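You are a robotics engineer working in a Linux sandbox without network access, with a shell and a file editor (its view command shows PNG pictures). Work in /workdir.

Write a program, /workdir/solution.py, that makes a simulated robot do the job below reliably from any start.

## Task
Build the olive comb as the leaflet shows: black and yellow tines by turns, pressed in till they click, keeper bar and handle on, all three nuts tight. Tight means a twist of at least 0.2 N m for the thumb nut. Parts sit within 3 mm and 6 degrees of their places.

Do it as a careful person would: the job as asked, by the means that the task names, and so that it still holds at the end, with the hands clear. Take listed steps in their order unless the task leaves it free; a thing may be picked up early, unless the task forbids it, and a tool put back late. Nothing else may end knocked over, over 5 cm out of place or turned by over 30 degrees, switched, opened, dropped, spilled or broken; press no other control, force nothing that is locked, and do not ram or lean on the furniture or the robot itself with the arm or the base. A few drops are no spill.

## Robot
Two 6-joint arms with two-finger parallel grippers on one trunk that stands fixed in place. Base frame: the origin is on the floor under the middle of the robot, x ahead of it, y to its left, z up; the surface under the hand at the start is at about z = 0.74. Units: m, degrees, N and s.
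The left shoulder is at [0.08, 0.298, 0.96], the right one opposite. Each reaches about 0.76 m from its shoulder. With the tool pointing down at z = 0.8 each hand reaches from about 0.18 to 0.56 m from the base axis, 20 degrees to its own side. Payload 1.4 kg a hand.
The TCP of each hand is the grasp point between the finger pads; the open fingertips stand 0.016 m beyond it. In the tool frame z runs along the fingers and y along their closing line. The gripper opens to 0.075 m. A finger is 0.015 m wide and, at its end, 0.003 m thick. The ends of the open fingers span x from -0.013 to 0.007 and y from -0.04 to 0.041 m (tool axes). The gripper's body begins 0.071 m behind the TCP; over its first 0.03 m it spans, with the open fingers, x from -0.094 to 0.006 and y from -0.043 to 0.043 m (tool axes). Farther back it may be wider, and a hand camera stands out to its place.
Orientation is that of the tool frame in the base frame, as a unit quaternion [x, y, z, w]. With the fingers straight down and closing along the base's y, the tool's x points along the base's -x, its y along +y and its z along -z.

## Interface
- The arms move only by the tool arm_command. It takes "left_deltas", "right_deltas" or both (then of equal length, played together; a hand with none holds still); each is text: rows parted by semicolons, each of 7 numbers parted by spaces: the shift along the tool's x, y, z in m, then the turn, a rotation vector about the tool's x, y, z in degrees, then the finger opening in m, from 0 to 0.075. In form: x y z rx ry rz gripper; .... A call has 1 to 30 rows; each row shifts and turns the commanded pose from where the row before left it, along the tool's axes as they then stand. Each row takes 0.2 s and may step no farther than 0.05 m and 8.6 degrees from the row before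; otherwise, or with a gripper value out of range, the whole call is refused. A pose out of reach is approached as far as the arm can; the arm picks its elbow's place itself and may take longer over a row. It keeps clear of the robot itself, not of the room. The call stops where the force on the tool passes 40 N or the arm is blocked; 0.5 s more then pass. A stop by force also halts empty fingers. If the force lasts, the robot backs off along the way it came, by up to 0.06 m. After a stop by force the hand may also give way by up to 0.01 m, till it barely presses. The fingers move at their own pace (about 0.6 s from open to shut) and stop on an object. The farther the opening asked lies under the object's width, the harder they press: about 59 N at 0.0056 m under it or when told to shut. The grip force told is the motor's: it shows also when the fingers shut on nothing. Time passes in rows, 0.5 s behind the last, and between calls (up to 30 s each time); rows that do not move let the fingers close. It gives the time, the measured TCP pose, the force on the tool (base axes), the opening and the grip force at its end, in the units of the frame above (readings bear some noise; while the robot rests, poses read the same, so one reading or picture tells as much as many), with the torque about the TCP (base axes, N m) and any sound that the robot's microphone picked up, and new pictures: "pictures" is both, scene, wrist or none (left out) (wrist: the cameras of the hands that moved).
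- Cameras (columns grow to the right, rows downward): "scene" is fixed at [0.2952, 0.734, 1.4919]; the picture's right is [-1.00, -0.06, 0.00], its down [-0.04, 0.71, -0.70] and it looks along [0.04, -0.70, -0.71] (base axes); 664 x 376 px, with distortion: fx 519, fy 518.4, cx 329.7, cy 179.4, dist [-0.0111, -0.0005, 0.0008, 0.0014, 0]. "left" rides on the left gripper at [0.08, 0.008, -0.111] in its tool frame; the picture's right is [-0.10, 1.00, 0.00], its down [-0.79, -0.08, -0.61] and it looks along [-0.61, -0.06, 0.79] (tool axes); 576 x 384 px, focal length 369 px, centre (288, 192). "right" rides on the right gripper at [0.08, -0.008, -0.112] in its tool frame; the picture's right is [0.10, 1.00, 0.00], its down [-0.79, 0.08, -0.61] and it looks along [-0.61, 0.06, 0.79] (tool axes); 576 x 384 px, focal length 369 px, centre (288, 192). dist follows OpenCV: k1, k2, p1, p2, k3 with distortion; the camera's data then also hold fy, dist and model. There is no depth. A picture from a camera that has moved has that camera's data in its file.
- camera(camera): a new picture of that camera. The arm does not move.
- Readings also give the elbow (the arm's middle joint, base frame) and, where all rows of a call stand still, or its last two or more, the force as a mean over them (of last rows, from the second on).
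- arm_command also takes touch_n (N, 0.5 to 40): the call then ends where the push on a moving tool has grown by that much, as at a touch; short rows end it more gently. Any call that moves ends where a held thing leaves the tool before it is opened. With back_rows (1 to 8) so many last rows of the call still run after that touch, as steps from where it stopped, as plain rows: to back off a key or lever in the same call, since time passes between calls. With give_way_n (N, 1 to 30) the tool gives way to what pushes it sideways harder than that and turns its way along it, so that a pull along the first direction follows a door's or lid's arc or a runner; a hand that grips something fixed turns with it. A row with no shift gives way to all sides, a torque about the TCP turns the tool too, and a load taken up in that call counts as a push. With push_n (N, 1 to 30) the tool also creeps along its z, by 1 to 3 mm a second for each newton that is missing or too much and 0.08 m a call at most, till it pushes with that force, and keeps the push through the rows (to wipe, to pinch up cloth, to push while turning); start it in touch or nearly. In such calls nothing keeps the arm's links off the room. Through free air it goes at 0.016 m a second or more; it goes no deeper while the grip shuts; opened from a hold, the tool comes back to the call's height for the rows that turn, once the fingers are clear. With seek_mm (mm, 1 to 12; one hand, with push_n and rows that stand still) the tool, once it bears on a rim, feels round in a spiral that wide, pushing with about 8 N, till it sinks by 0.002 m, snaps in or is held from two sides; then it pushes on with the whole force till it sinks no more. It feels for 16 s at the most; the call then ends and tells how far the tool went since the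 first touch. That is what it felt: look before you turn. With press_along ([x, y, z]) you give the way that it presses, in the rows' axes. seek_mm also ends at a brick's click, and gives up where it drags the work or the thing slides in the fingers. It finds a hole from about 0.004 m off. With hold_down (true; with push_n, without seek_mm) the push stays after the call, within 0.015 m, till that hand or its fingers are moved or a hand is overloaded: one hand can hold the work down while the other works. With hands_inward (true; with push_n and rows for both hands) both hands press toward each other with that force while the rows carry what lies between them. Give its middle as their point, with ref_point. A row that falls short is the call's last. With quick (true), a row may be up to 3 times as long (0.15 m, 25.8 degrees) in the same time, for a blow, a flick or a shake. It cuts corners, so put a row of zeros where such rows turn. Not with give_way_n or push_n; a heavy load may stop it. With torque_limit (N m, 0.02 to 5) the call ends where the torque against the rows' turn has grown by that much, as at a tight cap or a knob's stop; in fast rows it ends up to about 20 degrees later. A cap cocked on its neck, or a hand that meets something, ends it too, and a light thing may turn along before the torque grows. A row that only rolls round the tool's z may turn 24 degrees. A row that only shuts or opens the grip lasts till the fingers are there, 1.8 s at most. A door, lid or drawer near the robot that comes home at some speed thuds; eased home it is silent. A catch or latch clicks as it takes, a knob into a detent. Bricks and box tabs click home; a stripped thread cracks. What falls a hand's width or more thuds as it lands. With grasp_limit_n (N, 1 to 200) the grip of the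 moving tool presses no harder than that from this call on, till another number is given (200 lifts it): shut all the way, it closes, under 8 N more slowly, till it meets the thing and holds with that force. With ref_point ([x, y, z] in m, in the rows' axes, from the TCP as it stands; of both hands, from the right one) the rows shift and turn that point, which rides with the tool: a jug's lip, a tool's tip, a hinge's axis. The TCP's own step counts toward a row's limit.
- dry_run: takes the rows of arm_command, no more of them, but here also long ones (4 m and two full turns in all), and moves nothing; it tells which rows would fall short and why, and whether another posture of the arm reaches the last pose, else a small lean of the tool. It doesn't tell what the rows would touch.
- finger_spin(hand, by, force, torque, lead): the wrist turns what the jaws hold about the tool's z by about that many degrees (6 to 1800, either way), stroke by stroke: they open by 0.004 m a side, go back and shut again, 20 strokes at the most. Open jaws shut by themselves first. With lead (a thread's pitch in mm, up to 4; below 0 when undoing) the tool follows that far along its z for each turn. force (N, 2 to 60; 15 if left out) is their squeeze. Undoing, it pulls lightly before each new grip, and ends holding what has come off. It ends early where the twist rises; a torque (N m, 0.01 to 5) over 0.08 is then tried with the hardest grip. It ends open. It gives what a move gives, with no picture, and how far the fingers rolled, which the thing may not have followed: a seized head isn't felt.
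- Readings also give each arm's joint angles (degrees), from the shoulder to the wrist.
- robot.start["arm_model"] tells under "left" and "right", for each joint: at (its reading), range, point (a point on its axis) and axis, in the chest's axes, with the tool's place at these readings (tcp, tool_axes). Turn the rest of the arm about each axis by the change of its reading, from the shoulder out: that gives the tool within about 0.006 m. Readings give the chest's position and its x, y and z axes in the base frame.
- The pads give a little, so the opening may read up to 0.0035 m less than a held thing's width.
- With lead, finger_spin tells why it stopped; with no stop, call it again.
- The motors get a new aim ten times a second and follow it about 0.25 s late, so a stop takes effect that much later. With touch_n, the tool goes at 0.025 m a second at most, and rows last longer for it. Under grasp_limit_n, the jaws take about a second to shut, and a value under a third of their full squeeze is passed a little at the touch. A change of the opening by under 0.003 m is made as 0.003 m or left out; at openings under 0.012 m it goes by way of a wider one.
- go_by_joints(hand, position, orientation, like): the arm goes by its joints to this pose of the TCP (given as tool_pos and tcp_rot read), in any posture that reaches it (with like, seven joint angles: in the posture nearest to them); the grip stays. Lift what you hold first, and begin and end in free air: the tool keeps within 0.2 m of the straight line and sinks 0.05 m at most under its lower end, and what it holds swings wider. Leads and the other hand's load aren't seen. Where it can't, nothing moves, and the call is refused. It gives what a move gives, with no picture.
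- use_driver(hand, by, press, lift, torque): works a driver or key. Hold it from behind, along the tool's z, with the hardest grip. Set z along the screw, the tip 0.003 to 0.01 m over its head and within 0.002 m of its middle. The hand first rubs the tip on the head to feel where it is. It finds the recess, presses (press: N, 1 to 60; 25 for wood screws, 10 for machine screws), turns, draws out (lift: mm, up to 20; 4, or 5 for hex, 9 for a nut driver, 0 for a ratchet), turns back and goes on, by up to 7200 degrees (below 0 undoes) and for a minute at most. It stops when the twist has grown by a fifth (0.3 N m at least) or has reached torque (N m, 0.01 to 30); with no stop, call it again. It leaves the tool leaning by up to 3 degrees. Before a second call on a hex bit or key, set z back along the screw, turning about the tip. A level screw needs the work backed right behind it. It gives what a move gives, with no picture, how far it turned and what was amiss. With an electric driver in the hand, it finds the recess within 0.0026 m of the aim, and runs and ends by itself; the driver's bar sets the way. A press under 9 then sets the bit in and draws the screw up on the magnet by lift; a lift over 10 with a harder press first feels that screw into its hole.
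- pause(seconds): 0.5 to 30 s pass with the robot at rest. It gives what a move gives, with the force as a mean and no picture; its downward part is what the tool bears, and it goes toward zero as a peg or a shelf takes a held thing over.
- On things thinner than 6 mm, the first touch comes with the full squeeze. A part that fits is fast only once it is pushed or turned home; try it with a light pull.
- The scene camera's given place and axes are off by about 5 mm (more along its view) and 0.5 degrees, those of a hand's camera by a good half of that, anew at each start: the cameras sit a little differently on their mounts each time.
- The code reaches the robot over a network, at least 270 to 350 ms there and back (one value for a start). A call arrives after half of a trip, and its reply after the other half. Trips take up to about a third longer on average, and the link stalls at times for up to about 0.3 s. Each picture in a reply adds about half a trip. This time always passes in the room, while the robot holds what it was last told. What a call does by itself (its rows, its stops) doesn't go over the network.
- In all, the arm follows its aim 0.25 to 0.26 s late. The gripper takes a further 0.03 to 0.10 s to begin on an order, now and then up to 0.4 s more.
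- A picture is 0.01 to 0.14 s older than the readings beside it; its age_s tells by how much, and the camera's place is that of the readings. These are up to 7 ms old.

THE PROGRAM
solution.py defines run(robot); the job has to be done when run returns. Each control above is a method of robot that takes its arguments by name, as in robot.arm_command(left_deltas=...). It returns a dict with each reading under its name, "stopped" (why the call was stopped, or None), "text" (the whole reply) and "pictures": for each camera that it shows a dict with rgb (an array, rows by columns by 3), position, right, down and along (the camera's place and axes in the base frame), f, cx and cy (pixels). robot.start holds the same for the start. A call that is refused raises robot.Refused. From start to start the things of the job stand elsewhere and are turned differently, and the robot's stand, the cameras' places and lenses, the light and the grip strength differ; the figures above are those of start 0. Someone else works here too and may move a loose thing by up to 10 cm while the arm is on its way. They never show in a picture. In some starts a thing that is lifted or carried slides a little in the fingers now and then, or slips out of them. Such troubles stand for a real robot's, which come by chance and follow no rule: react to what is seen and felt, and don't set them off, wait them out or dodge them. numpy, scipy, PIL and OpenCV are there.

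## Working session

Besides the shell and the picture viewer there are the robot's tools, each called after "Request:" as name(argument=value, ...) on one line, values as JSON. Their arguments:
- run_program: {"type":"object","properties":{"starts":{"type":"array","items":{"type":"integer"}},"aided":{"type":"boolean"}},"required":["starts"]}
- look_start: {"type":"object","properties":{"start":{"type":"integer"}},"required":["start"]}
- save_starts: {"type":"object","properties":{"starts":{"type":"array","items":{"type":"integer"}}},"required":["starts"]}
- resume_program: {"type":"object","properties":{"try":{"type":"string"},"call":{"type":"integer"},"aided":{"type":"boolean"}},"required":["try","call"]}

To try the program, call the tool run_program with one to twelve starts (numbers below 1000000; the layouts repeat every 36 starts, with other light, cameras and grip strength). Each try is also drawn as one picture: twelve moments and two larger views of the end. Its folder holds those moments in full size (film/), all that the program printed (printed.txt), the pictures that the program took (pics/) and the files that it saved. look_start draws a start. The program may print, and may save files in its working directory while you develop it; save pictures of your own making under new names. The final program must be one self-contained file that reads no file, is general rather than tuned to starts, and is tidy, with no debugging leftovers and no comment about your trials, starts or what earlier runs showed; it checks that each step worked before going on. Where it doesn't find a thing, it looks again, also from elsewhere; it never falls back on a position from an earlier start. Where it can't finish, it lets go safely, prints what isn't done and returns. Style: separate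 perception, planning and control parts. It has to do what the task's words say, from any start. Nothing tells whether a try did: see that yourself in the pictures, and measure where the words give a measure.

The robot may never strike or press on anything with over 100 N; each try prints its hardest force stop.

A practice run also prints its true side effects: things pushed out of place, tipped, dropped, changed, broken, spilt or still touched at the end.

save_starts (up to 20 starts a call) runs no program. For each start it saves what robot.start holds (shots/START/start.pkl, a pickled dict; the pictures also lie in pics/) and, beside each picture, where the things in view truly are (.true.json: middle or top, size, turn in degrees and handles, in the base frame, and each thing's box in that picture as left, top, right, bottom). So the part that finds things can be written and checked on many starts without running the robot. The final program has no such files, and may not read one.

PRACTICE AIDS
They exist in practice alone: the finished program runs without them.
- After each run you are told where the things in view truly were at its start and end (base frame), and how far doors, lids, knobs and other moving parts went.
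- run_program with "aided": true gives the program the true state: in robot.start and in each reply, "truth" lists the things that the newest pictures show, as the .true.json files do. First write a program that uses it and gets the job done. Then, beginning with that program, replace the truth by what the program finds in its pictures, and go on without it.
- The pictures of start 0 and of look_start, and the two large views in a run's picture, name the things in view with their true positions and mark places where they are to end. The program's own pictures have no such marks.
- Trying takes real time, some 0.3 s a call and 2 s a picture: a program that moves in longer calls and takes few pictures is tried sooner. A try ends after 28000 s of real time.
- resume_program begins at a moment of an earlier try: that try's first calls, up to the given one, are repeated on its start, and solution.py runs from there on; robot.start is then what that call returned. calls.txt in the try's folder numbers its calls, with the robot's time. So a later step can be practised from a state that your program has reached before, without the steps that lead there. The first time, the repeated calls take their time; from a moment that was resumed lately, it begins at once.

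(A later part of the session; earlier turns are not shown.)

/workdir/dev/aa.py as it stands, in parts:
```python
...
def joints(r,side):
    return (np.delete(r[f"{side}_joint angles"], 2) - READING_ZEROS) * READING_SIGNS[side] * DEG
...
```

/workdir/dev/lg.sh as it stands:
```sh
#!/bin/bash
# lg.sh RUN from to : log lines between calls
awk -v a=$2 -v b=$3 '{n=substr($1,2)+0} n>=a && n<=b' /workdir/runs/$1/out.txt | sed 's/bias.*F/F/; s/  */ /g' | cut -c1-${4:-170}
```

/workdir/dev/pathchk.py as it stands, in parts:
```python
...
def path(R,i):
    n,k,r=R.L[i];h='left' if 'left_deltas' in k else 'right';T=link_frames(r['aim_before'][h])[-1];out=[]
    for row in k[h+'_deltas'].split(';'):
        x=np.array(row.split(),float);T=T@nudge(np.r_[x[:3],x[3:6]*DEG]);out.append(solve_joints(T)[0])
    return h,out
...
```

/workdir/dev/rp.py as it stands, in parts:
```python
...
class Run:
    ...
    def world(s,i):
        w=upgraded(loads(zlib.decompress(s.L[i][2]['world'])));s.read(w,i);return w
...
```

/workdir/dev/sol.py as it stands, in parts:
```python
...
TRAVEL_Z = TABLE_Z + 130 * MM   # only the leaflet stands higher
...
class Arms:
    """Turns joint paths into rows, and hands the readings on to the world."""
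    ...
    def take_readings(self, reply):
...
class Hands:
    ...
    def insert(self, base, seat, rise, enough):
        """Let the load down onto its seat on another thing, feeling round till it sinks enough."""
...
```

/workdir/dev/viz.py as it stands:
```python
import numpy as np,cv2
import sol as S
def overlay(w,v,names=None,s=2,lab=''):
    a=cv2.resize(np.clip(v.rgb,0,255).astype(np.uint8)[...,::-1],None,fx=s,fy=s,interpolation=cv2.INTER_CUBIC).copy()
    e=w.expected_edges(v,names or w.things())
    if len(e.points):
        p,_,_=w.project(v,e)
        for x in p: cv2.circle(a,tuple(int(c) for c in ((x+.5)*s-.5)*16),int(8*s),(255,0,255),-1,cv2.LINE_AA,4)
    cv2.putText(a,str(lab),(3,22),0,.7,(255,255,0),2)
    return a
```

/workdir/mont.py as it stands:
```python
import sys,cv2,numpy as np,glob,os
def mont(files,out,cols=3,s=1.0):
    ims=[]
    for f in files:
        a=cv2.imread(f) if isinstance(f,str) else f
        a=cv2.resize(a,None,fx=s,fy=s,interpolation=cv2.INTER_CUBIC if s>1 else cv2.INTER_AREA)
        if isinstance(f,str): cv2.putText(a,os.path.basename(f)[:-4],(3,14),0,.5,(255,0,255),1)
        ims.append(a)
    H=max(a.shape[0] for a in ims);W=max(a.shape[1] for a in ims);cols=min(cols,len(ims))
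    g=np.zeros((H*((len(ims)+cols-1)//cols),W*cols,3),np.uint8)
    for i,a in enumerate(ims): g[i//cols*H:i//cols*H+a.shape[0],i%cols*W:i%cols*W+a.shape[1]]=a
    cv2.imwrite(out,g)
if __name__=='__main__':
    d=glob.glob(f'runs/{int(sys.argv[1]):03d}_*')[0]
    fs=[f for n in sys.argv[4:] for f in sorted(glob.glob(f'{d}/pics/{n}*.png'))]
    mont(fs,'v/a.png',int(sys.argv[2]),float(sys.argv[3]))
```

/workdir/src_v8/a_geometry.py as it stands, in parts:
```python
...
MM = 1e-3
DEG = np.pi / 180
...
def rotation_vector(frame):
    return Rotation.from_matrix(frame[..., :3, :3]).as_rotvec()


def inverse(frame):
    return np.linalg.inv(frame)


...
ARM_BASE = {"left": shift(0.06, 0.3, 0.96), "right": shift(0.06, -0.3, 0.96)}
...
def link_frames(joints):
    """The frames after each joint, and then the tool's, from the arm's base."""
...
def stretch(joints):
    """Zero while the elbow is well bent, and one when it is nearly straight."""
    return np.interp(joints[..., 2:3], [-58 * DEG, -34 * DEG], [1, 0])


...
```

```bash
cd /workdir && sed -n 95,208p src/a_geometry.py; python - <<'E'
import sys; sys.path.insert(0,'dev')
from rp import *
R=Run('046_start752')
a=Arms.__new__(Arms);w=a.world=R.world(862)
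for i in [*range(620,640),*range(785,868)]:
    n,k,r=R.L[i]
    if 'right_deltas' not in k and i!=791: continue
    a.take_readings(r); aim=R.L[i+1][2]['aim_before']['right']
    A=ARM_BASE['right']@link_frames(aim)[-1];M=ARM_BASE['right']@link_frames(w.joints['right'])[-1]
    print(i,((w.joints['right']-aim)/DEG).round(1),((M-A)[:3,3]/MM).round(1),(rotation_vector(M@inverse(A))/DEG).round(1),r['right_contact_force'],r['right_ft_torque'],(w.joints['right']/DEG).round(1), 'stretch %.2f'%stretch(aim))
E
```

```text
    out[..., 0, 0] = out[..., 1, 1] = np.cos(yaw)
    out[..., 1, 0], out[..., 0, 1] = np.sin(yaw), -np.sin(yaw)
    out[..., 0, 3], out[..., 1, 3] = x, y
    return out


def yaw_of(frame):
    return np.arctan2(frame[..., 1, 0], frame[..., 0, 0])


def tilt_of(frame):
    return np.arccos(np.clip(frame[..., 2, 2], -1, 1))


def between(start, end, shares):
    """Poses along the straight way from one pose to another."""
    spin = rotation_vector(inverse(start) @ end)
    way = end[:3, 3] - start[:3, 3]
    return np.array([shift(*(way * s)) @ start @ turn(*(spin * s)) for s in shares])


def hinge_twists(points, axes):
    """The twists (6 x n: velocity at the origin, spin) of unit turns about lines."""
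    return np.c_[np.cross(points, axes), axes].T


def frame_twists(frame):
    """The twists (6 x 6) of unit shifts along, and unit turns about, a frame's axes."""
    shifts = np.vstack([frame[:3, :3], np.zeros((3, 3))])
    return np.hstack([shifts, hinge_twists(frame[:3, 3], frame[:3, :3].T)])


def from_axes(axes, position):
    """The pose with the proper rotation that is nearest to three rounded axes."""
    u, _, vt = np.linalg.svd(np.transpose(axes))
    return pose(u @ vt, position)


# =============================================================================================
# Models: the arm
# =============================================================================================

ARM_BASE = {"left": shift(0.06, 0.3, 0.96), "right": shift(0.06, -0.3, 0.96)}
READING_SIGNS = {"left": np.array([-1, 1, 1, 1, 1, 1]), "right": np.array([1, 1, 1, 1, -1, -1])}
READING_ZEROS = np.array([0, 0, 90, 90, 90, 0])
JOINT_LOW = np.array([-120, -60, -88, -178, -88, -118]) * DEG
JOINT_HIGH = np.array([120, 118, 85, -2, 88, 118]) * DEG
JOINT_AXES = np.array([[0, 0, 1], [0, 1, 0], [0, 1, 0], [0, 1, 0], [1, 0, 0], [0, 0, 1.0]])
LINKS = np.array([[0, 0, 0], [20, 0, 0], [0, 0, 264], [245, 0, 60], [0, 0, -74], [0, 0, 0]]) * MM
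LINK_SHIFTS = [shift(*link) for link in LINKS]
JOINT_SPINS = [np.pad(np.cross(np.eye(3), axis), (0, 1)) for axis in JOINT_AXES]
FINGERS_DOWN = turn(y=np.pi)
WRIST_TO_TOOL = FINGERS_DOWN @ shift(0.044, 0, 0.1663)
CAMERA_MOUNT = {
    "left": from_axes([[-0.0974, 0.9953, 0], [-0.7872, -0.077, -0.6119], [-0.609, -0.0597, 0.791]],
                      (0.0802, 0.0081, -0.1118)),
    "right": from_axes([[0.0974, 0.9953, 0], [-0.7872, 0.077, -0.6119], [-0.609, 0.0597, 0.791]],
                       (0.0802, -0.0081, -0.1118)),
}


def link_frames(joints):
    """The frames after each joint, and then the tool's, from the arm's base."""
    frames = [np.eye(4)]
    angles = np.moveaxis(joints, -1, 0)[..., None, None]
    for link, spin, sine, cosine in zip(LINK_SHIFTS, JOINT_SPINS, np.sin(angles), np.cos(angles)):
        frames.append(frames[-1] @ (link + sine * spin + (1 - cosine) * (spin @ spin)))
    return np.array(frames[1:] + [frames[-1] @ WRIST_TO_TOOL])


def joint_twists(frames):
    axes = np.einsum("nij,nj->ni", frames[:6, :3, :3], JOINT_AXES)
    return hinge_twists(frames[:6, :3, 3], axes)


def solve_joints(tools):
    """Joint angles for tool poses (from the arm's base), and the reach that is left over."""
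    wrist = tools @ inverse(WRIST_TO_TOOL)
    x, y, z = np.moveaxis(wrist[..., :3, 3], -1, 0)
    swing = np.arctan2(y, x)
    rest = on_table(0, 0, -swing)[..., :3, :3] @ wrist[..., :3, :3]
    pitch = np.arctan2(rest[..., 0, 2], rest[..., 2, 2])
    sway = -np.arcsin(np.clip(rest[..., 1, 2], -1, 1))
    roll = np.arctan2(rest[..., 1, 0], rest[..., 1, 1])
    ahead = np.hypot(x, y) - LINKS[1, 0] - LINKS[4, 2] * np.sin(pitch)
    up = z - LINKS[4, 2] * np.cos(pitch)
    upper, fore, span = length(LINKS[2]), length(LINKS[3]), np.hypot(ahead, up)
    bend = np.arccos(np.clip((span**2 - upper**2 - fore**2) / (2 * upper * fore), -1, 1))
    shoulder = np.arctan2(ahead, up) - np.arctan2(fore * np.sin(bend), upper + fore * np.cos(bend))
    elbow = bend - np.arctan2(LINKS[3, 0], LINKS[3, 2])
    joints = np.stack([swing, shoulder, elbow, pitch - shoulder - elbow, sway, roll], -1)
    return joints, upper + fore - span


def sag_loads(joints):
    """Roughly the torques (N m) of the arm's own weight on shoulder and elbow."""
    shoulder, elbow = joints[..., 1], joints[..., 2]
    on_elbow = 4.2 * np.cos(shoulder + elbow - 0.24)
    return np.stack([7.2 * np.sin(shoulder) + on_elbow, on_elbow], -1)


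def stretch(joints):
    """Zero while the elbow is well bent, and one when it is nearly straight."""
    return np.interp(joints[..., 2:3], [-58 * DEG, -34 * DEG], [1, 0])


def leaning(heading, lean, cant=0.0):
    """The tool's orientation when it points down, and ahead by `lean` towards `heading`.

    The closing line stays level, unless `cant` turns the tool about its own x axis.
    """
    return turn(z=heading) @ turn(y=-lean) @ FINGERS_DOWN @ turn(x=cant)


620 [ 0.3  0.  -0.2  0.8  0.1 -0.2] [-3.   0.4  0.3] [-0.3  0.5  0.1] [-2.9, -1.3, 1.6] [0.0, 0.04, -0.01] [ 34.   31.5  10.5 -49.4 -17.9 -73. ] stretch 0.00
622 [ 0.4  0.2 -0.   1.   0.1 -0.1] [-5.4  0.1 -1.5] [-0.5  1.   0.3] [-2.5, -2.0, 0.1] [0.03, 0.02, 0.0] [ 33.8  31.6  10.3 -49.3 -17.8 -73.1] stretch 0.00
623 [ 0.3  1.  -0.4  1.   0.1 -0.1] [-4.6 -0.4 -5.4] [-0.8  1.4  0.1] [2.2, 1.8, -0.7] [-0.01, 0.02, -0.02] [ 33.6  31.5  10.3 -49.4 -17.8 -72.9] stretch 0.00
624 [ 0.1 -0.7 -0.8  2.   0.1  0.2] [-2.  -0.1  7. ] [-0.3  0.5  0.3] [1.3, 2.5, 5.1] [-0.23, 0.39, -0.02] [ 33.8  32.7  11.5 -52.1 -17.9 -72.9] stretch 0.00
625 [ 0.2 -0.7 -0.9  2.2  0.1  0.3] [-2.4  0.3  7.5] [-0.3  0.6  0.5] [0.3, -0.1, 0.5] [-0.01, -0.02, 0.0] [ 33.9  32.7  11.4 -52.  -17.9 -72.8] stretch 0.00
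626 [ 0.2 -0.2 -0.   0.5 -0.1  0.1] [-1.8  0.9  1.5] [-0.2  0.3  0.2] [-3.8, 0.7, -1.3] [0.01, -0.03, -0.06] [  9.1  47.6 -24.4 -47.4 -22.8 -44.4] stretch 0.00
628 [ 0.1 -0.6  0.7  0.1 -0.5  0. ] [-2.5 -0.4  1.7] [-0.5  0.2 -0. ] [0.0, 0.2, 1.1] [-0.01, 0.0, -0.05] [  6.   57.9 -29.3 -53.6 -21.7 -41.9] stretch 0.00
630 [-0.  -0.7  1.2 -0.3 -0.5  0.1] [-2.8 -2.3  0.9] [-0.5  0.1 -0.2] [-6.8, -1.3, 2.1] [0.0, -0.03, -0.01] [  6.2  57.9 -29.2 -53.7 -21.8 -41.9] stretch 0.00
631 [ 0.1 -0.4  0.7  0.1 -0.6  0.2] [-2.8 -1.   0.4] [-0.6  0.3  0. ] [0.1, 0.5, 1.2] [0.01, 0.01, -0.01] [  6.3  58.2 -29.6 -53.3 -21.8 -41.8] stretch 0.00
632 [ 0.  -0.8  0.3 -0.6 -1.2  0.3] [ 3.1 -3.   7.6] [-1.1 -1.1 -0.2] [-11.7, -1.4, 2.4] [-0.09, -0.13, 0.09] [  6.1  58.3 -29.8 -53.2 -21.7 -41.9] stretch 0.00
791 [0. 0. 0. 0. 0. 0.] [0. 0. 0.] [ 0.  0. -0.] [-0.5, -0.2, -0.2] [-0.08, 0.05, -0.07] [  6.1  58.1 -29.5 -53.4 -21.5 -41.8] stretch 0.00
793 [-0.  -1.  -0.5 -0.6 -0.4  0. ] [ 7.5 -0.7 12.5] [-0.2 -2.  -0.2] [5.8, -0.2, 1.8] [0.02, 0.0, 0.03] [  6.3  58.1 -29.4 -53.4 -21.4 -42. ] stretch 0.00
810 [-0.  -1.  -0.4 -0.5 -0.5  0.1] [ 7.1 -1.  12.4] [-0.3 -2.  -0.2] [-0.8, -0.6, 2.6] [0.03, -0.02, 0.09] [  6.3  58.1 -29.4 -53.4 -21.5 -41.9] stretch 0.00
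826 [-0.1 -0.9 -0.7 -0.1 -0.6 -0.1] [ 6.5 -1.7 12.4] [-0.3 -1.7 -0.4] [-0.3, -0.3, 3.4] [0.07, 0.03, 0.04] [  6.2  58.2 -29.7 -53.1 -21.5 -41.9] stretch 0.00
842 [-0.1 -1.8 -1.   0.3 -0.6 -0.1] [ 9.5 -1.6 21.7] [-0.3 -2.6 -0.4] [3.8, 0.3, 6.6] [0.15, 0.07, 0.06] [  6.2  58.4 -30.  -52.8 -21.6 -41.9] stretch 0.00
859 [0. 0. 0. 0. 0. 0.] [0. 0. 0.] [-0. -0. -0.] [-0.4, 0.0, -0.1] [0.01, -0.01, 0.01] [  6.   58.1 -29.6 -53.1 -21.7 -41.9] stretch 0.00
860 [-0.9 -2.2  7.4 -5.5 -0.3  1. ] [ -8.9   3.6 -22.9] [-0.5  0.1  0.1] [1.7, -1.9, 0.6] [-0.07, 0.04, -0.02] [-56.5   0.2  14.1 -16.6  -0.4   1.3] stretch 0.00
864 [ 0.1 -0.7  6.  -5.8  0.2 -0.1] [ -8.3   4.2 -19.9] [ 0.  -0.4  0. ] [-0.3, 0.3, 1.0] [0.02, 0.02, 0.0] [-20.2  43.6  -5.6 -48.4  -1.  -10. ] stretch 0.00
866 [ 0.1 -0.4  6.  -5.8  0.1 -0.5] [ -9.1   5.4 -21.2] [ 0.1 -0.2 -0.3] [-0.2, 0.5, 2.0] [0.02, 0.08, 0.03] [-21.2  48.8  -8.2 -51.4  -1.2  -9. ] stretch 0.00<stdin>:10: DeprecationWarning: Conversion of an array with ndim > 0 to a scalar is deprecated, and will error in future. Ensure you extract a single element from your array before performing this operation. (Deprecated NumPy 1.25.)
```

```bash
cd /workdir && export OMP_NUM_THREADS=1; python - <<'E'
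import sys; sys.path.insert(0,'dev')
from rp import *
for d in sorted(glob.glob('runs/046*')):
    R=Run(os.path.basename(d))
    a=Arms.__new__(Arms);w=a.world=R.world(R.P[5]);out=[];low=[]
    for l in open(d+'/out.txt'):
        t=l.split()
        if len(t)>3 and t[2]=='travel':
            i=int(t[0][1:]);h={'l':'left','r':'right'}[t[3]]
            if i+1>=len(R.L): continue
            a.take_readings(R.L[i][2]);e=abs(R.L[i+1][2]['aim_before'][h]-w.joints[h]).max()/DEG
            (out if R.L[i][2][h+'_tool_pos'][2]>TRAVEL_Z else low).append((round(e,1),i))
    print(d[-3:],len(out),np.median([e for e,i in out]),[(float(e),i) for e,i in sorted(out)[-4:]],[(float(e),i) for e,i in sorted(low)[-3:]])
E
sh dev/lg.sh 046_start744 825 876 170;  sh dev/lg.sh 046_start744 911 928 170
```

```text
724 81 0.6 [(1.5, 294), (1.6, 280), (1.9, 486), (2.2, 506)] [(1.9, 273), (2.1, 894), (2.2, 404)]
726 73 0.5 [(0.8, 581), (0.8, 647), (0.9, 210), (1.4, 610)] [(1.4, 451), (1.4, 607), (1.7, 1089)]
727 75 0.5 [(1.0, 327), (1.0, 815), (1.7, 221), (1.9, 527)] [(1.1, 951), (1.2, 871), (2.4, 825)]
729 69 0.5 [(1.2, 542), (1.4, 272), (1.8, 336), (2.0, 290)] [(1.4, 1017), (1.6, 382), (2.0, 1000)]
732 77 0.5 [(1.0, 273), (1.0, 296), (1.8, 223), (2.3, 434)] [(2.0, 416), (2.0, 455), (2.2, 453)]
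734 87 0.5 [(1.1, 366), (1.2, 59), (1.2, 877), (1.3, 824)] [(1.7, 706), (1.8, 821), (1.8, 860)]
735 176 0.7 [(1.6, 657), (1.6, 687), (1.8, 277), (2.3, 259)] [(1.5, 1035), (1.8, 887), (2.2, 881)]
738 79 0.6 [(1.4, 630), (1.5, 345), (1.7, 347), (2.6, 325)] [(2.7, 514), (3.3, 411), (3.8, 390)]
743 250 0.4 [(1.3, 282), (1.4, 586), (1.5, 585), (1.9, 588)] [(1.2, 573), (1.3, 516), (1.4, 498)]
744 72 0.8 [(2.0, 945), (2.3, 822), (2.6, 910), (2.8, 922)] [(5.1, 826), (5.4, 867), (6.9, 842)]
752 96 0.8 [(8.9, 1257), (9.3, 1236), (9.6, 1234), (11.6, 1079)] [(7.8, 1138), (8.1, 1249), (8.4, 900)]
754 142 0.5 [(1.3, 204), (1.4, 143), (1.4, 449), (1.5, 717)] [(1.4, 704), (1.4, 719), (1.5, 851)]
[825 2013] track right handle True 77/78 [-0.1 0.2 -0. ] [ 0. 0. -0.] arm [-0.1 0.1 0.1]
[825 2013] track right nut 1 True 24/25 [ 0.3 0.2 -0. ] [-0. 0. -0.] arm [-0.2 0. -0. ]
[825 2013] > take head (1 9 0)
[826 2019] travel r [504. -40. 829.] lean 10 miss [-8.4 -0.1 0.8] F [2.2, 1.4, 0.0] gap 36.3
[827 2019] track right head True 474/539 [-0.1 0.3 -0. ] [-0. -0. 0.1] arm [ 1.1 -1.2 0.3]
[828 2023] travel r [515. -36. 793.] lean 10 miss [-9.2 -3.8 -6.6] F [-4.3, -2.7, 0.0] gap 48.1
[829 2023] track right head True 574/688 572/686 [-0. 0.1 -0. ] [-0. -0. 0.] arm [-1.1 1. 0.5]
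[830 2026] glide r [515. -36. 793.] lean 10 miss [-11.1 -6.3 -9. ] F [-3.8, -1.9, 0.4] gap 48.1
[831 2028] glide r [515. -36. 793.] lean 10 miss [-10.9 -8. -14. ] F [-4.7, -2.4, -0.1] gap 48.1
[832 2031] glide r [515. -36. 793.] lean 10 miss [-13. -8.4 -13. ] F [0.2, 0.3, -0.4] gap 48.1
[833 2033] glide r [515. -36. 793.] lean 10 miss [ -7.1 -3.6 -11.7] F [8.9, 4.5, -1.8] gap 48.1
[834 2035] glide r [515. -36. 793.] lean 10 miss [ -9.2 -5.3 -10.3] F [2.1, 2.6, 0.4] gap 48.1
[835 2038] travel r [515. -36. 760.] lean 10 miss [-6.7 -3.3 -3.4] F [4.5, 2.8, 3.4] gap 48.1
[835 2038] TROUBLE the head is not where it was ['arrange', 'move', 'take', 'reach_for']
[835 2038] SNAP trouble835
[835 2038] stretch [0. 0. 0. 0. 0. 0.] [-0.12 -0.04 -0.14 0.14 0.05 -0.09]
[835 2038] > find_again head
[836 2042] travel r [ 370. -114. 949.] lean 12 miss [ 0.3 -1.8 0.5] F [2.3, 2.5, 0.8] gap 48.1
[837 2042] recognise right head True 624/686 531/703 626/686 [1.6 1.2 0. ] [-0. -0. 0.2] arm [0.1 0.1 0.1]
[837 2042] PLAN (2 ((head (0.503 -0.383 -40)))) cpu 6.31
[837 2042] > move head (0.503 -0.383 -40)
[837 2042] > review right [ 0.5 -0.38 0.74]
[838 2056] travel r [ 427. -372. 924.] lean 12 miss [6.4 1.5 1.6] F [1.1, 0.5, 0.8] gap 48.1
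[839 2056] track right handle True 84/84 [ 0.1 -0.1 -0. ] [ 0. 0. -0.] arm [ 0.1 -0.1 0.2]
[839 2056] track right nut 1 True 18/19 [ 0.1 -0. 0. ] [ 0. 0. -0.] arm [-0. 0. -0.]
[839 2056] > take head (1 9 0)
[840 2062] travel r [502. -39. 829.] lean 10 miss [ 0.4 -0.9 8.4] F [1.4, 0.7, 1.7] gap 48.1
[841 2062] track right head True 294/325 [-0. 0. -0.] [-0. 0. 0.] arm [-0.4 0.4 0.6]
[842 2065] travel r [513. -35. 793.] lean 10 miss [-5.3 -2.4 -0. ] F [-3.8, -1.5, 0.5] gap 48.1
[843 2065] track right head True 489/567 [ 0. -0.1 0. ] [-0. 0. 0.] arm [-1. 1.2 0.1]
[844 2068] glide r [513. -35. 793.] lean 10 miss [-6.7 -3.1 -4.6] F [-2.7, -1.1, 0.5] gap 48.1
[845 2069] glide r [513. -35. 793.] lean 10 miss [-6.8 -3. -9.8] F [-12.8, -9.2, 0.2] gap 48.1
[846 2071] glide r [513. -35. 793.] lean 10 miss [-4.4 -3.8 -2.1] F [-1.4, -1.2, -1.0] gap 48.1
[847 2073] glide r [513. -35. 793.] lean 10 miss [ -8.9 -6. -12.7] F [-1.8, -1.4, 0.4] gap 48.1
[848 2075] glide r [513. -35. 793.] lean 10 miss [-4. -3.4 -4.1] F [-12.4, -7.7, 1.0] gap 48.1
[849 2078] travel r [513. -35. 760.] lean 10 miss [-9.3 -5.7 -4.1] F [-13.7, -8.0, 4.3] gap 48.1
[849 2078] TROUBLE the head is not where it was ['arrange', 'move', 'take', 'reach_for']
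[849 2078] SNAP trouble849
[849 2078] stretch [0. 0. 0. 0. 0. 0.] [ 0.17 -0.11 0. 0.13 0.08 -0.04]
[849 2078] > find_again head
[850 2083] travel r [ 369. -113. 949.] lean 12 miss [ 2.1 -1.7 -4.8] F [3.1, 1.7, 3.8] gap 48.1
[851 2083] recognise right head True 627/688 627/688 527/713 [-0.5 1.3 -0. ] [-0. -0. -0.1] arm [0.1 0. 0.1]
[851 2083] PLAN (2 ((head (0.503 -0.383 -40)))) cpu 6.49
[851 2083] > move head (0.503 -0.383 -40)
[851 2083] > review right [ 0.5 -0.38 0.74]
[852 2096] travel r [ 427. -372. 924.] lean 12 miss [ 7. 1.2 -3.5] F [0.0, 0.9, 0.5] gap 48.1
[853 2096] track right handle True 75/81 [-0.1 0.2 -0. ] [ 0. 0. -0.] arm [-0. 0.5 0.1]
[853 2096] track right nut 1 True 18/18 [ 0. -0.1 0. ] [ 0. 0. -0.] arm [ 0.1 0. -0.1]
[853 2096] > take head (1 9 0)
[854 2102] travel r [501. -40. 829.] lean 10 miss [ 1.2 -2.4 1. ] F [4.1, 1.3, 0.7] gap 48.1
[855 2102] track right head True 341/381 [-0. 0.1 -0. ] [-0. 0. 0.] arm [-0.1 0.2 0.3]
[856 2105] travel r [512. -36. 793.] lean 10 miss [-4.8 -1.6 -4.2] F [-3.4, -2.7, 1.8] gap 48.1
[857 2105] track right head True 497/577 [ 0. -0.1 0. ] [ 0. -0. -0.] arm [-0.1 -0.2 0.6]
[858 2107] glide r [512. -36. 793.] lean 10 miss [-6.2 -3.1 -8.3] F [-2.2, -0.9, -0.4] gap 48.1
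[859 2109] glide r [512. -36. 793.] lean 10 miss [0.1 0.6 2.4] F [-1.8, -1.1, -0.5] gap 48.1
[860 2112] travel r [512. -36. 760.] lean 10 miss [-5.6 -4. -3.1] F [12.0, 6.0, 1.4] gap 48.1
[860 2112] TROUBLE the head is not where it was ['arrange', 'move', 'take', 'reach_for']
[860 2112] SNAP trouble860
[860 2112] stretch [0. 0. 0. 0. 0. 0.] [ 0.03 -0.12 -0.01 0.16 0.11 0.02]
[860 2112] > find_again head
[861 2116] travel r [ 368. -114. 949.] lean 12 miss [ 1.9 -2.8 -4.3] F [5.7, 3.0, 1.5] gap 48.1
[862 2116] recognise right head True 620/683 522/710 619/682 [-0.7 0.1 0. ] [-0. -0. -0.1] arm [ 0. 0. -0.1]
[862 2116] PLAN (2 ((head (0.503 -0.383 -40)))) cpu 6.30
[862 2116] > move head (0.503 -0.383 -40)
[862 2116] > review right [ 0.5 -0.38 0.74]
[863 2129] travel r [ 427. -372. 924.] lean 12 miss [ 8. 1.1 -1.4] F [-0.5, 0.4, 1.6] gap 48.1
[864 2129] track right handle True 82/83 [ 0.1 0. -0. ] [ 0. 0. -0.] arm [0.1 0.1 0.3]
[864 2129] track right nut 1 True 20/20 [-0. 0. -0.] [ 0. 0. -0.] arm [ 0. -0. 0.]
[864 2129] > take head (1 9 0)
[865 2135] travel r [501. -41. 829.] lean 10 miss [-1.1 -0.7 2. ] F [1.9, 0.5, 0.1] gap 48.1
[866 2135] track right head True 347/389 [-0. 0.2 -0. ] [-0. 0. -0.] arm [0.1 0.4 0.2]
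[867 2138] travel r [512. -37. 793.] lean 10 miss [-6. -1.4 -8.3] F [-5.0, -2.0, 0.7] gap 48.1
[868 2138] track right head True 546/626 [-0. 0.1 0. ] [-0. -0. 0.] arm [-0.7 1. 0.6]
[869 2141] glide r [512. -37. 793.] lean 10 miss [-7.1 -2.7 -9.9] F [-5.8, -2.4, 0.1] gap 48.1
[870 2143] glide r [512. -37. 793.] lean 10 miss [-2.8 -1.9 -3.4] F [-5.2, -2.5, -0.6] gap 48.1
[871 2145] glide r [512. -37. 793.] lean 10 miss [1.3 0.2 1.2] F [-9.6, -5.8, -1.6] gap 48.1
[872 2147] travel r [512. -37. 760.] lean 10 miss [-0.7 -1.9 -1.5] F [-1.9, -1.9, 1.3] gap 48.1
[873 2149] glide r [512. -37. 760.] lean 10 miss [-1.1 -0.4 -1.7] F [-1.0, -1.0, 0.6] gap 48.1
[874 2150] glide r [512. -37. 760.] lean 10 miss [0.2 0.7 0.1] F [5.3, 2.4, -0.2] gap 48.1
[875 2151] > set_down (0.503 -0.383 -40)
[911 2249] track right head True 548/613 [-1.8 -1.4 -0. ] [0. 0. 0.1] arm [0.1 0.1 0.3]
[911 2249] HEIGHT handle -0.77 101/109 [([0.42, -0.49, 0.753], -40.0, 0)]
[911 2249] < sits True
[911 2249] SNAP nut 1
[911 2249] stretch [0. 0. 0. 0. 0. 0.] [-0.05 0.07 -0.06 -0.05 -0. 0.01]
[911 2249] > take nut 1 (1 2 22)
[912 2255] travel r [ 447. -585. 830.] lean 10 miss [ 1.2 0.2 -3.5] F [-2.9, 2.2, 0.0] gap 35.5
[913 2255] track right nut 1 True 46/47 [ 0.3 -0. 0. ] [ 0. -0. -0.] arm [-0.4 -0.6 -0.1]
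[914 2257] travel r [ 458. -591. 793.] lean 10 miss [ 6.4 -4. 6.7] F [-11.6, 8.1, 0.3] gap 42.5
[915 2257] track right nut 1 True 55/56 [ 0.1 -0. -0. ] [ 0. -0. -0.] arm [-0.2 -0.2 0. ]
[916 2260] glide r [ 458. -591. 793.] lean 10 miss [ 7.8 -5.2 7.1] F [-5.5, 3.2, 0.3] gap 42.5
[917 2262] glide r [ 458. -591. 793.] lean 10 miss [ 4.1 -2.6 3.7] F [-9.1, 5.8, 0.5] gap 42.5
[918 2264] glide r [ 458. -591. 793.] lean 10 miss [ 6.3 -4.8 6.2] F [4.5, -2.2, 0.0] gap 42.5
[919 2266] glide r [ 458. -591. 793.] lean 10 miss [ 4. -2.2 4.2] F [7.9, -7.5, -1.2] gap 42.5
[920 2268] glide r [ 458. -591. 793.] lean 10 miss [ 5.7 -4.5 5.5] F [11.5, -9.0, -1.4] gap 42.5
[921 2270] travel r [ 458. -591. 761.] lean 10 miss [ 4.5 -5.1 7.6] F [-3.6, 4.2, 0.9] gap 42.5
[921 2270] TROUBLE the nut 1 is not where it was ['fit', 'take', 'reach_for']
[921 2270] SNAP trouble921
[921 2270] stretch [0. 0. 0. 0. 0. 0.] [-0.03 0.06 -0.05 -0.04 -0. 0.01]
[921 2270] > find_again nut 1
[922 2274] travel r [ 381. -540. 949.] lean 12 miss [ 3.1 -0.8 -2.2] F [2.8, -1.9, 1.4] gap 42.5
[923 2274] recognise right nut 1 True 28/28 28/28 [-0.3 -1.9 0. ] [ 0. 0. -0.] arm [0. 0. 0.]
[923 2274] PLAN (1 ()) cpu 10.70
[923 2274] > take nut 1 (1 1 4)
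[924 2292] travel r [ 459. -593. 831.] lean 0 miss [-0.1 -4.2 5.6] F [6.6, -4.0, 1.1] gap 42.5
[925 2292] track right nut 1 True 45/45 [-0. 0.7 0. ] [-0. -0. 0.] arm [-0.2 -0.5 -0.1]
[926 2295] travel r [ 459. -593. 792.] lean 0 miss [ 3.8 -2.9 4.1] F [0.3, -1.6, 0.5] gap 42.5
[927 2295] track right nut 1 True 54/54 [-0. 0.3 0. ] [-0. -0. 0.] arm [-0.1 -0.4 -0.1]
[928 2297] glide r [ 459. -592. 792.] lean 0 miss [ 2.2 -0.5 1.8] F [-11.1, 4.1, 0.3] gap 42.5
```

```bash
cd /workdir && export OMP_NUM_THREADS=1; cat > dev/aimerr.py <<'E'
import sys; sys.path.insert(0,'/workdir/dev')
from rp import *
R=Run(sys.argv[1]);h=sys.argv[2]
a=Arms.__new__(Arms);w=a.world=R.world(R.P[5])
kind={int(l.split()[0][1:]):l.split()[2] for l in open(R.d+'/out.txt') if l.split()[2:3] in(['travel'],['glide'])}
for i in range(int(sys.argv[3]),min(int(sys.argv[4]),len(R.L)-1)):
    n,k,r=R.L[i]
    if r.get('stopped'): print(i,'STOP')
    if h+'_deltas' not in k or kind.get(i)not in sys.argv[5:]: continue
    a.take_readings(r); aim=R.L[i+1][2]['aim_before'][h]
    A=ARM_BASE[h]@link_frames(aim)[-1];M=ARM_BASE[h]@link_frames(w.joints[h])[-1]
    f=lambda v,p=1:' '.join('%5.*f'%(p,x) for x in v)
    print(i,kind.get(i,'')[:1],f(M[:3,3]/MM,0),'|',f((w.joints[h]-aim)/DEG),'|',f((M-A)[:3,3]/MM,0),'|',f(rotation_vector(M@inverse(A))/DEG),'| elbow %.0f'%(w.joints[h][2]/DEG))
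E
python dev/aimerr.py 046_start744 right 480 960 travel
```

```text
516 STOP
584 t   191  -495   999 |   0.4   0.3  -0.1  -0.1  -1.0  -0.3 |    -0    -2    -1 |  -0.5   0.8   0.1 | elbow 7
588 t   427  -545   832 |  -0.1  -0.4   0.0   0.5  -0.4  -0.1 |    -2    -1     4 |  -0.3   0.3  -0.2 | elbow -35
590 t   427  -544   792 |  -0.3  -0.5   0.3   0.3  -0.3   0.2 |    -3    -2     3 |  -0.2   0.2  -0.1 | elbow -30
592 t   429  -543   762 |  -0.2  -0.4   0.1   0.3  -0.5  -0.0 |    -2    -2     3 |  -0.4   0.3  -0.2 | elbow -28
594 t   490  -194   875 |  -0.1   0.8  -0.9   1.1  -0.3  -0.0 |    -1    -2    -2 |  -0.4   0.9  -0.1 | elbow -38
596 t   489  -194   814 |  -0.1  -0.2   0.2   0.3  -0.0  -0.3 |    -1    -1     1 |  -0.1   0.3  -0.4 | elbow -28
602 t   195  -498  1003 |   0.3   0.3  -0.6   0.4  -0.4  -0.3 |     1    -0     1 |  -0.1   0.4   0.1 | elbow 7
611 t   487  -199   861 |  -0.4   0.1   1.0   0.0  -0.1   0.1 |    -4    -4    -4 |  -0.3   1.0  -0.3 | elbow -37
613 t   489  -194   806 |  -0.2  -0.4   0.3   0.3  -0.0   0.2 |    -1    -2     2 |  -0.1   0.2  -0.0 | elbow -31
634 t   494  -195   865 |  -0.0   0.8  -0.6   0.8  -0.3  -0.4 |    -2    -1    -3 |  -0.5   0.9  -0.4 | elbow -40
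636 t   493  -193   807 |   0.0   0.2  -0.7   0.7  -0.2  -0.2 |     0    -0     2 |  -0.2   0.1  -0.2 | elbow -32
655 t   496  -194   865 |   0.1   0.7  -0.7   0.6  -0.3  -0.2 |    -1    -0    -2 |  -0.4   0.5  -0.1 | elbow -40
657 t   488  -194   805 |   0.1  -0.5   0.3   0.3  -0.2  -0.2 |    -2    -0     3 |  -0.3   0.1  -0.1 | elbow -30
676 t   492  -194   863 |   0.1   0.4   0.1   0.4  -0.2  -0.4 |    -3    -0    -3 |  -0.4   0.9  -0.3 | elbow -38
678 t   491  -195   804 |   0.1   0.1  -0.3   0.4  -0.3  -0.3 |    -0    -0     1 |  -0.3   0.1  -0.2 | elbow -31
696 t   491  -196   859 |  -0.0  -0.2   0.4   0.2  -0.1  -0.3 |    -2    -1     0 |  -0.2   0.4  -0.3 | elbow -38
698 t   490  -195   806 |  -0.0   0.0  -0.3   0.7  -0.2  -0.4 |    -1    -1     1 |  -0.3   0.4  -0.4 | elbow -30
715 t   490  -195   858 |   0.0  -0.5   0.7  -0.1  -0.1  -0.2 |    -2    -0     1 |  -0.1   0.1  -0.2 | elbow -37
717 t   489  -194   805 |   0.1  -0.6   0.7   0.1  -0.1  -0.2 |    -2     0     2 |  -0.2   0.2  -0.1 | elbow -30
734 t   492  -195   857 |  -0.0   0.0  -0.2   0.8  -0.4  -0.2 |    -2    -1     1 |  -0.5   0.5  -0.3 | elbow -38
736 t   490  -194   803 |   0.0  -0.4   0.4   0.1  -0.2   0.0 |    -2    -1     1 |  -0.2   0.1   0.0 | elbow -29
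738 STOP
741 t   490  -198   856 |  -0.3  -0.3   0.2  -0.3   0.2   1.1 |     1    -2     1 |   0.3  -0.4   0.8 | elbow -37
743 t   490  -194   804 |  -0.1  -0.1  -0.9   0.6   0.0   1.5 |     2    -2     5 |   0.1  -0.4   1.4 | elbow -30
760 t   489  -196   856 |  -0.2  -0.8   0.8  -0.7  -0.1   1.2 |     1    -2     2 |   0.1  -0.7   1.0 | elbow -36
762 t   491  -194   803 |  -0.2  -0.1  -0.7   0.5  -0.1   1.0 |     2    -2     4 |  -0.1  -0.3   0.8 | elbow -32
775 t   491  -194   858 |  -0.1  -0.6   0.1  -0.3  -0.0   1.1 |     2    -2     4 |   0.1  -0.7   1.0 | elbow -38
777 t   489  -194   804 |  -0.1  -0.6   0.0   0.3   0.0   1.3 |     0    -2     5 |   0.1  -0.3   1.1 | elbow -30
791 t   490  -195   855 |  -0.2  -0.6   0.6  -0.4  -0.0   1.1 |     0    -2     2 |   0.1  -0.4   0.9 | elbow -37
793 t   491  -193   805 |  -0.0  -0.3  -0.4   0.3  -0.0   1.2 |     2    -1     4 |   0.1  -0.4   1.1 | elbow -31
808 t   436  -212   930 |  -0.4   0.1   0.5  -0.5   0.2   1.1 |     0    -3    -3 |  -0.0   0.0   0.7 | elbow -6
810 t   393  -547   924 |   0.3   1.2  -2.0   0.4   0.4   1.1 |     7    -2     1 |  -0.1  -0.5   1.5 | elbow -16
812 t   646  -365   809 |   0.1   0.1  -1.5   1.1   0.6   0.6 |     4     2     6 |  -0.1  -0.5   1.0 | elbow -11
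814 t   694  -350   790 |   0.1   0.0  -1.3   0.7   0.9   0.8 |     4     3     7 |  -0.0  -0.7   1.3 | elbow -33
816 t   693  -350   754 |   0.2   0.2  -1.3   0.9   0.8   0.5 |     3     4     4 |   0.2  -0.3   1.1 | elbow -32
819 t   448  -588   762 |   0.6   0.4  -2.2   1.4   0.6   0.8 |    11    -1     4 |  -0.4  -0.3   1.6 | elbow 28
822 t   373  -543   944 |   0.1   1.4  -2.3   0.5   0.4   1.2 |     6    -4     1 |  -0.0  -0.3   1.4 | elbow -13
824 t   414  -373   922 |  -0.4   1.0  -1.1   0.3   0.4   1.6 |     3    -3    -1 |   0.1   0.2   1.2 | elbow 3
826 t   490   -41   832 |   0.2  -2.4   5.1  -2.7  -0.0   1.1 |    -4    -1    -2 |  -0.2  -0.1   1.4 | elbow -49
828 t   499   -40   788 |   0.3  -2.5   4.5  -2.3  -0.1   0.6 |    -3     1     3 |  -0.0  -0.4   0.9 | elbow -57
835 t   502   -40   758 |   0.2  -2.0   2.0  -0.6   0.0   0.9 |    -1     1     9 |   0.2  -0.5   1.1 | elbow -57
836 t   365  -117   950 |   0.0  -0.5   0.9  -0.2  -0.1   1.0 |    -2    -2    -1 |  -0.3  -0.1   1.0 | elbow -2
838 t   425  -370   925 |   0.3   0.2  -1.1   0.2   0.2   1.2 |     4     1     3 |  -0.1  -0.6   1.5 | elbow -0
840 t   497   -40   839 |   0.3  -1.7   2.7  -1.1  -0.0   1.2 |    -4    -1     3 |  -0.2  -0.1   1.5 | elbow -52
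842 t   503   -39   794 |   0.4  -3.9   6.9  -3.3  -0.4   0.7 |    -5     0     4 |  -0.3  -0.5   1.1 | elbow -56
849 t   500   -42   758 |   0.2  -3.1   3.0  -0.8  -0.1   1.1 |    -0     1    14 |   0.2  -0.8   1.3 | elbow -55
850 t   365  -116   945 |  -0.1  -0.4   1.0  -0.5  -0.2   1.0 |    -1    -3    -2 |  -0.4  -0.1   0.9 | elbow -2
852 t   425  -371   920 |   0.3   0.6  -1.2   0.4   0.1   1.0 |     4     0     1 |  -0.1  -0.2   1.2 | elbow -1
854 t   497   -43   832 |  -0.0  -1.7   3.0  -1.6   0.2   1.1 |    -2    -2     1 |   0.1  -0.2   1.1 | elbow -50
856 t   502   -38   790 |   0.2  -2.9   4.7  -1.9  -0.0   0.9 |    -4    -1     5 |  -0.1  -0.2   1.0 | elbow -56
860 t   502   -41   759 |   0.3  -3.7   4.9  -2.2  -0.1   1.1 |    -2     0    10 |   0.2  -0.9   1.3 | elbow -51
861 t   364  -118   945 |  -0.3  -0.6   0.8  -0.2  -0.1   1.2 |    -1    -4    -0 |  -0.3  -0.1   0.8 | elbow -2
863 t   426  -371   922 |   0.1   0.5  -1.8   0.7   0.1   1.3 |     5    -1     5 |  -0.2  -0.5   1.4 | elbow -2
865 t   494   -42   833 |   0.1  -2.0   2.8  -1.2  -0.1   1.1 |    -2    -1     5 |  -0.1  -0.4   1.2 | elbow -50
867 t   501   -40   786 |   0.4  -3.1   5.4  -2.5  -0.2   0.5 |    -4     0     3 |  -0.2  -0.3   0.9 | elbow -54
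872 t   506   -40   760 |   0.3  -2.3   3.0  -1.3  -0.2   0.9 |    -1     1     7 |   0.0  -0.7   1.1 | elbow -52
877 t   454  -448   762 |   0.1   0.7  -1.9   1.3  -1.8   1.2 |     2    -5     2 |  -1.4   0.9   1.5 | elbow -1
880 t   412  -368   952 |  -0.2   0.9  -1.1   0.2   0.0   0.9 |     3    -2    -0 |  -0.2   0.0   0.7 | elbow -1
882 t   573  -270   839 |   0.1   0.0  -1.6   0.9   0.1   1.0 |     3     2     7 |   0.0  -0.6   1.2 | elbow -39
884 t   570  -271   792 |   0.4   0.4  -1.7   1.0  -0.1   0.9 |     3     4     4 |  -0.1  -0.3   1.3 | elbow -34
886 t   570  -273   763 |   0.4  -0.2  -1.4   0.7  -0.2   0.7 |     5     3     7 |  -0.2  -0.9   1.1 | elbow -31
892 t   435  -471   840 |   0.0   1.0  -2.0   0.9   0.7   1.2 |     7    -0     1 |   0.7  -0.4   1.2 | elbow -9
894 t   434  -472   794 |   0.1   0.7  -1.8   0.5   1.1   1.2 |     8     1     1 |   0.9  -0.8   1.2 | elbow -4
910 t   403  -480   904 |   0.6   1.5  -2.6   0.9  -0.1   1.3 |     7    -1     1 |  -0.2  -0.2   1.8 | elbow -18
912 t   440  -582   826 |   0.6   2.1  -4.7   2.2   0.0   0.7 |    10    -3     4 |  -0.3  -0.3   1.2 | elbow -31
914 t   456  -592   800 |   0.5   1.9  -4.8   2.6   0.3   0.7 |    10    -2     5 |  -0.0  -0.3   1.2 | elbow -34
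921 t   454  -593   769 |   0.4   1.2  -4.1   1.9   0.2   0.8 |    11    -4     7 |  -0.5  -0.8   1.3 | elbow -30
922 t   376  -538   946 |   0.6   2.1  -2.8   0.8   0.2   1.1 |     9    -2    -1 |   0.1   0.1   1.7 | elbow -12
924 t   450  -595   837 |   0.3   1.6  -4.3   2.0   0.1   0.8 |    10    -3     6 |  -0.3  -0.7   1.1 | elbow -35
926 t   453  -593   797 |   0.1   1.5  -4.0   1.8   0.0   1.0 |    10    -4     5 |  -0.3  -0.6   1.2 | elbow -30
929 t   455  -591   767 |   0.3   1.4  -3.8   2.0   0.1   0.8 |    10    -2     4 |  -0.1  -0.4   1.1 | elbow -27
936 t   467  -438   859 |   0.3   1.8  -2.9   1.4  -0.0   1.0 |     5    -0    -1 |   0.1   0.3   1.3 | elbow -29
938 t   464  -435   801 |   0.2   0.9  -2.8   1.3  -0.0   1.1 |     7    -2     4 |  -0.2  -0.6   1.2 | elbow -22
945 t   196  -498   995 |   0.4   2.0  -2.0  -0.5   0.1   0.8 |     8    -9    -1 |  -0.3  -0.4   1.2 | elbow 8
957 t   465  -438   851 |   0.0   0.8  -2.8   1.4   0.1   1.2 |     6    -3     6 |  -0.1  -0.6   1.2 | elbow -27
959 t   464  -434   787 |   0.2   0.5  -2.3   1.2  -0.1   1.0 |     7    -2     5 |  -0.3  -0.6   1.3 | elbow -20
```

```bash
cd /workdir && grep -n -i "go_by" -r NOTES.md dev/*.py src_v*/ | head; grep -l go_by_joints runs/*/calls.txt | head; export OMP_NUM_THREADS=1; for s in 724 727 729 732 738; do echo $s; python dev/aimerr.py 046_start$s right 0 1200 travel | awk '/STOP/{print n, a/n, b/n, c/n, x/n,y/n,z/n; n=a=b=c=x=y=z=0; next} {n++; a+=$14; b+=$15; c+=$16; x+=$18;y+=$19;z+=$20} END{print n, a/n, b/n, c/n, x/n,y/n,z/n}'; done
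```

```text
60 -0.55 -0.816667 1.56667 0.055 -0.115 -0.0183333
13 0.615385 0 3 -0.00769231 -0.307692 -0.253846
33 -0.757576 -1.69697 1.75758 -0.239394 -0.115152 -0.069697
9 0.888889 -1.66667 1.11111 3.08395e-18 -0.333333 0.311111
727
52 0.442308 -0.5 2 0.0903846 -0.242308 0.00576923
17 1.94118 0.764706 2.47059 0.0294118 -0.511765 0.717647
42 1.69048 -1 1.35714 -0.183333 -0.247619 0.0119048
9 0.777778 -1.77778 1.66667 -0.133333 -0.288889 0.5
729
35 1.05714 -0.542857 0.6 -0.125714 0.0371429 0.00285714
16 0.75 -1.0625 1.5 -0.125 0.1 -0.05625
23 -0.0434783 0.695652 1.52174 -0.108696 -0.0478261 -0.13913
9 1.88889 0.555556 4.55556 -0.0333333 -0.377778 0.511111
732
68 1.13235 -0.176471 2.58824 0.141176 -0.135294 0.0308824
29 1.17241 -0.517241 1.68966 -0.0310345 -0.203448 0.368966
39 -0.282051 -0.282051 1.64103 -0.074359 -0.205128 -0.0692308
9 1.66667 -0.888889 2.88889 0.311111 -0.633333 0.811111
738
86 -0.116279 -0.22093 0.77907 0.0767442 -0.304651 -0.0732558
35 0.457143 0.257143 1.8 0.211429 -0.42 0.142857
33 0.484848 -1.93939 2 -0.230303 -0.069697 -0.321212
9 1.22222 -1 2.55556 0.0777778 -0.422222 0.455556
```

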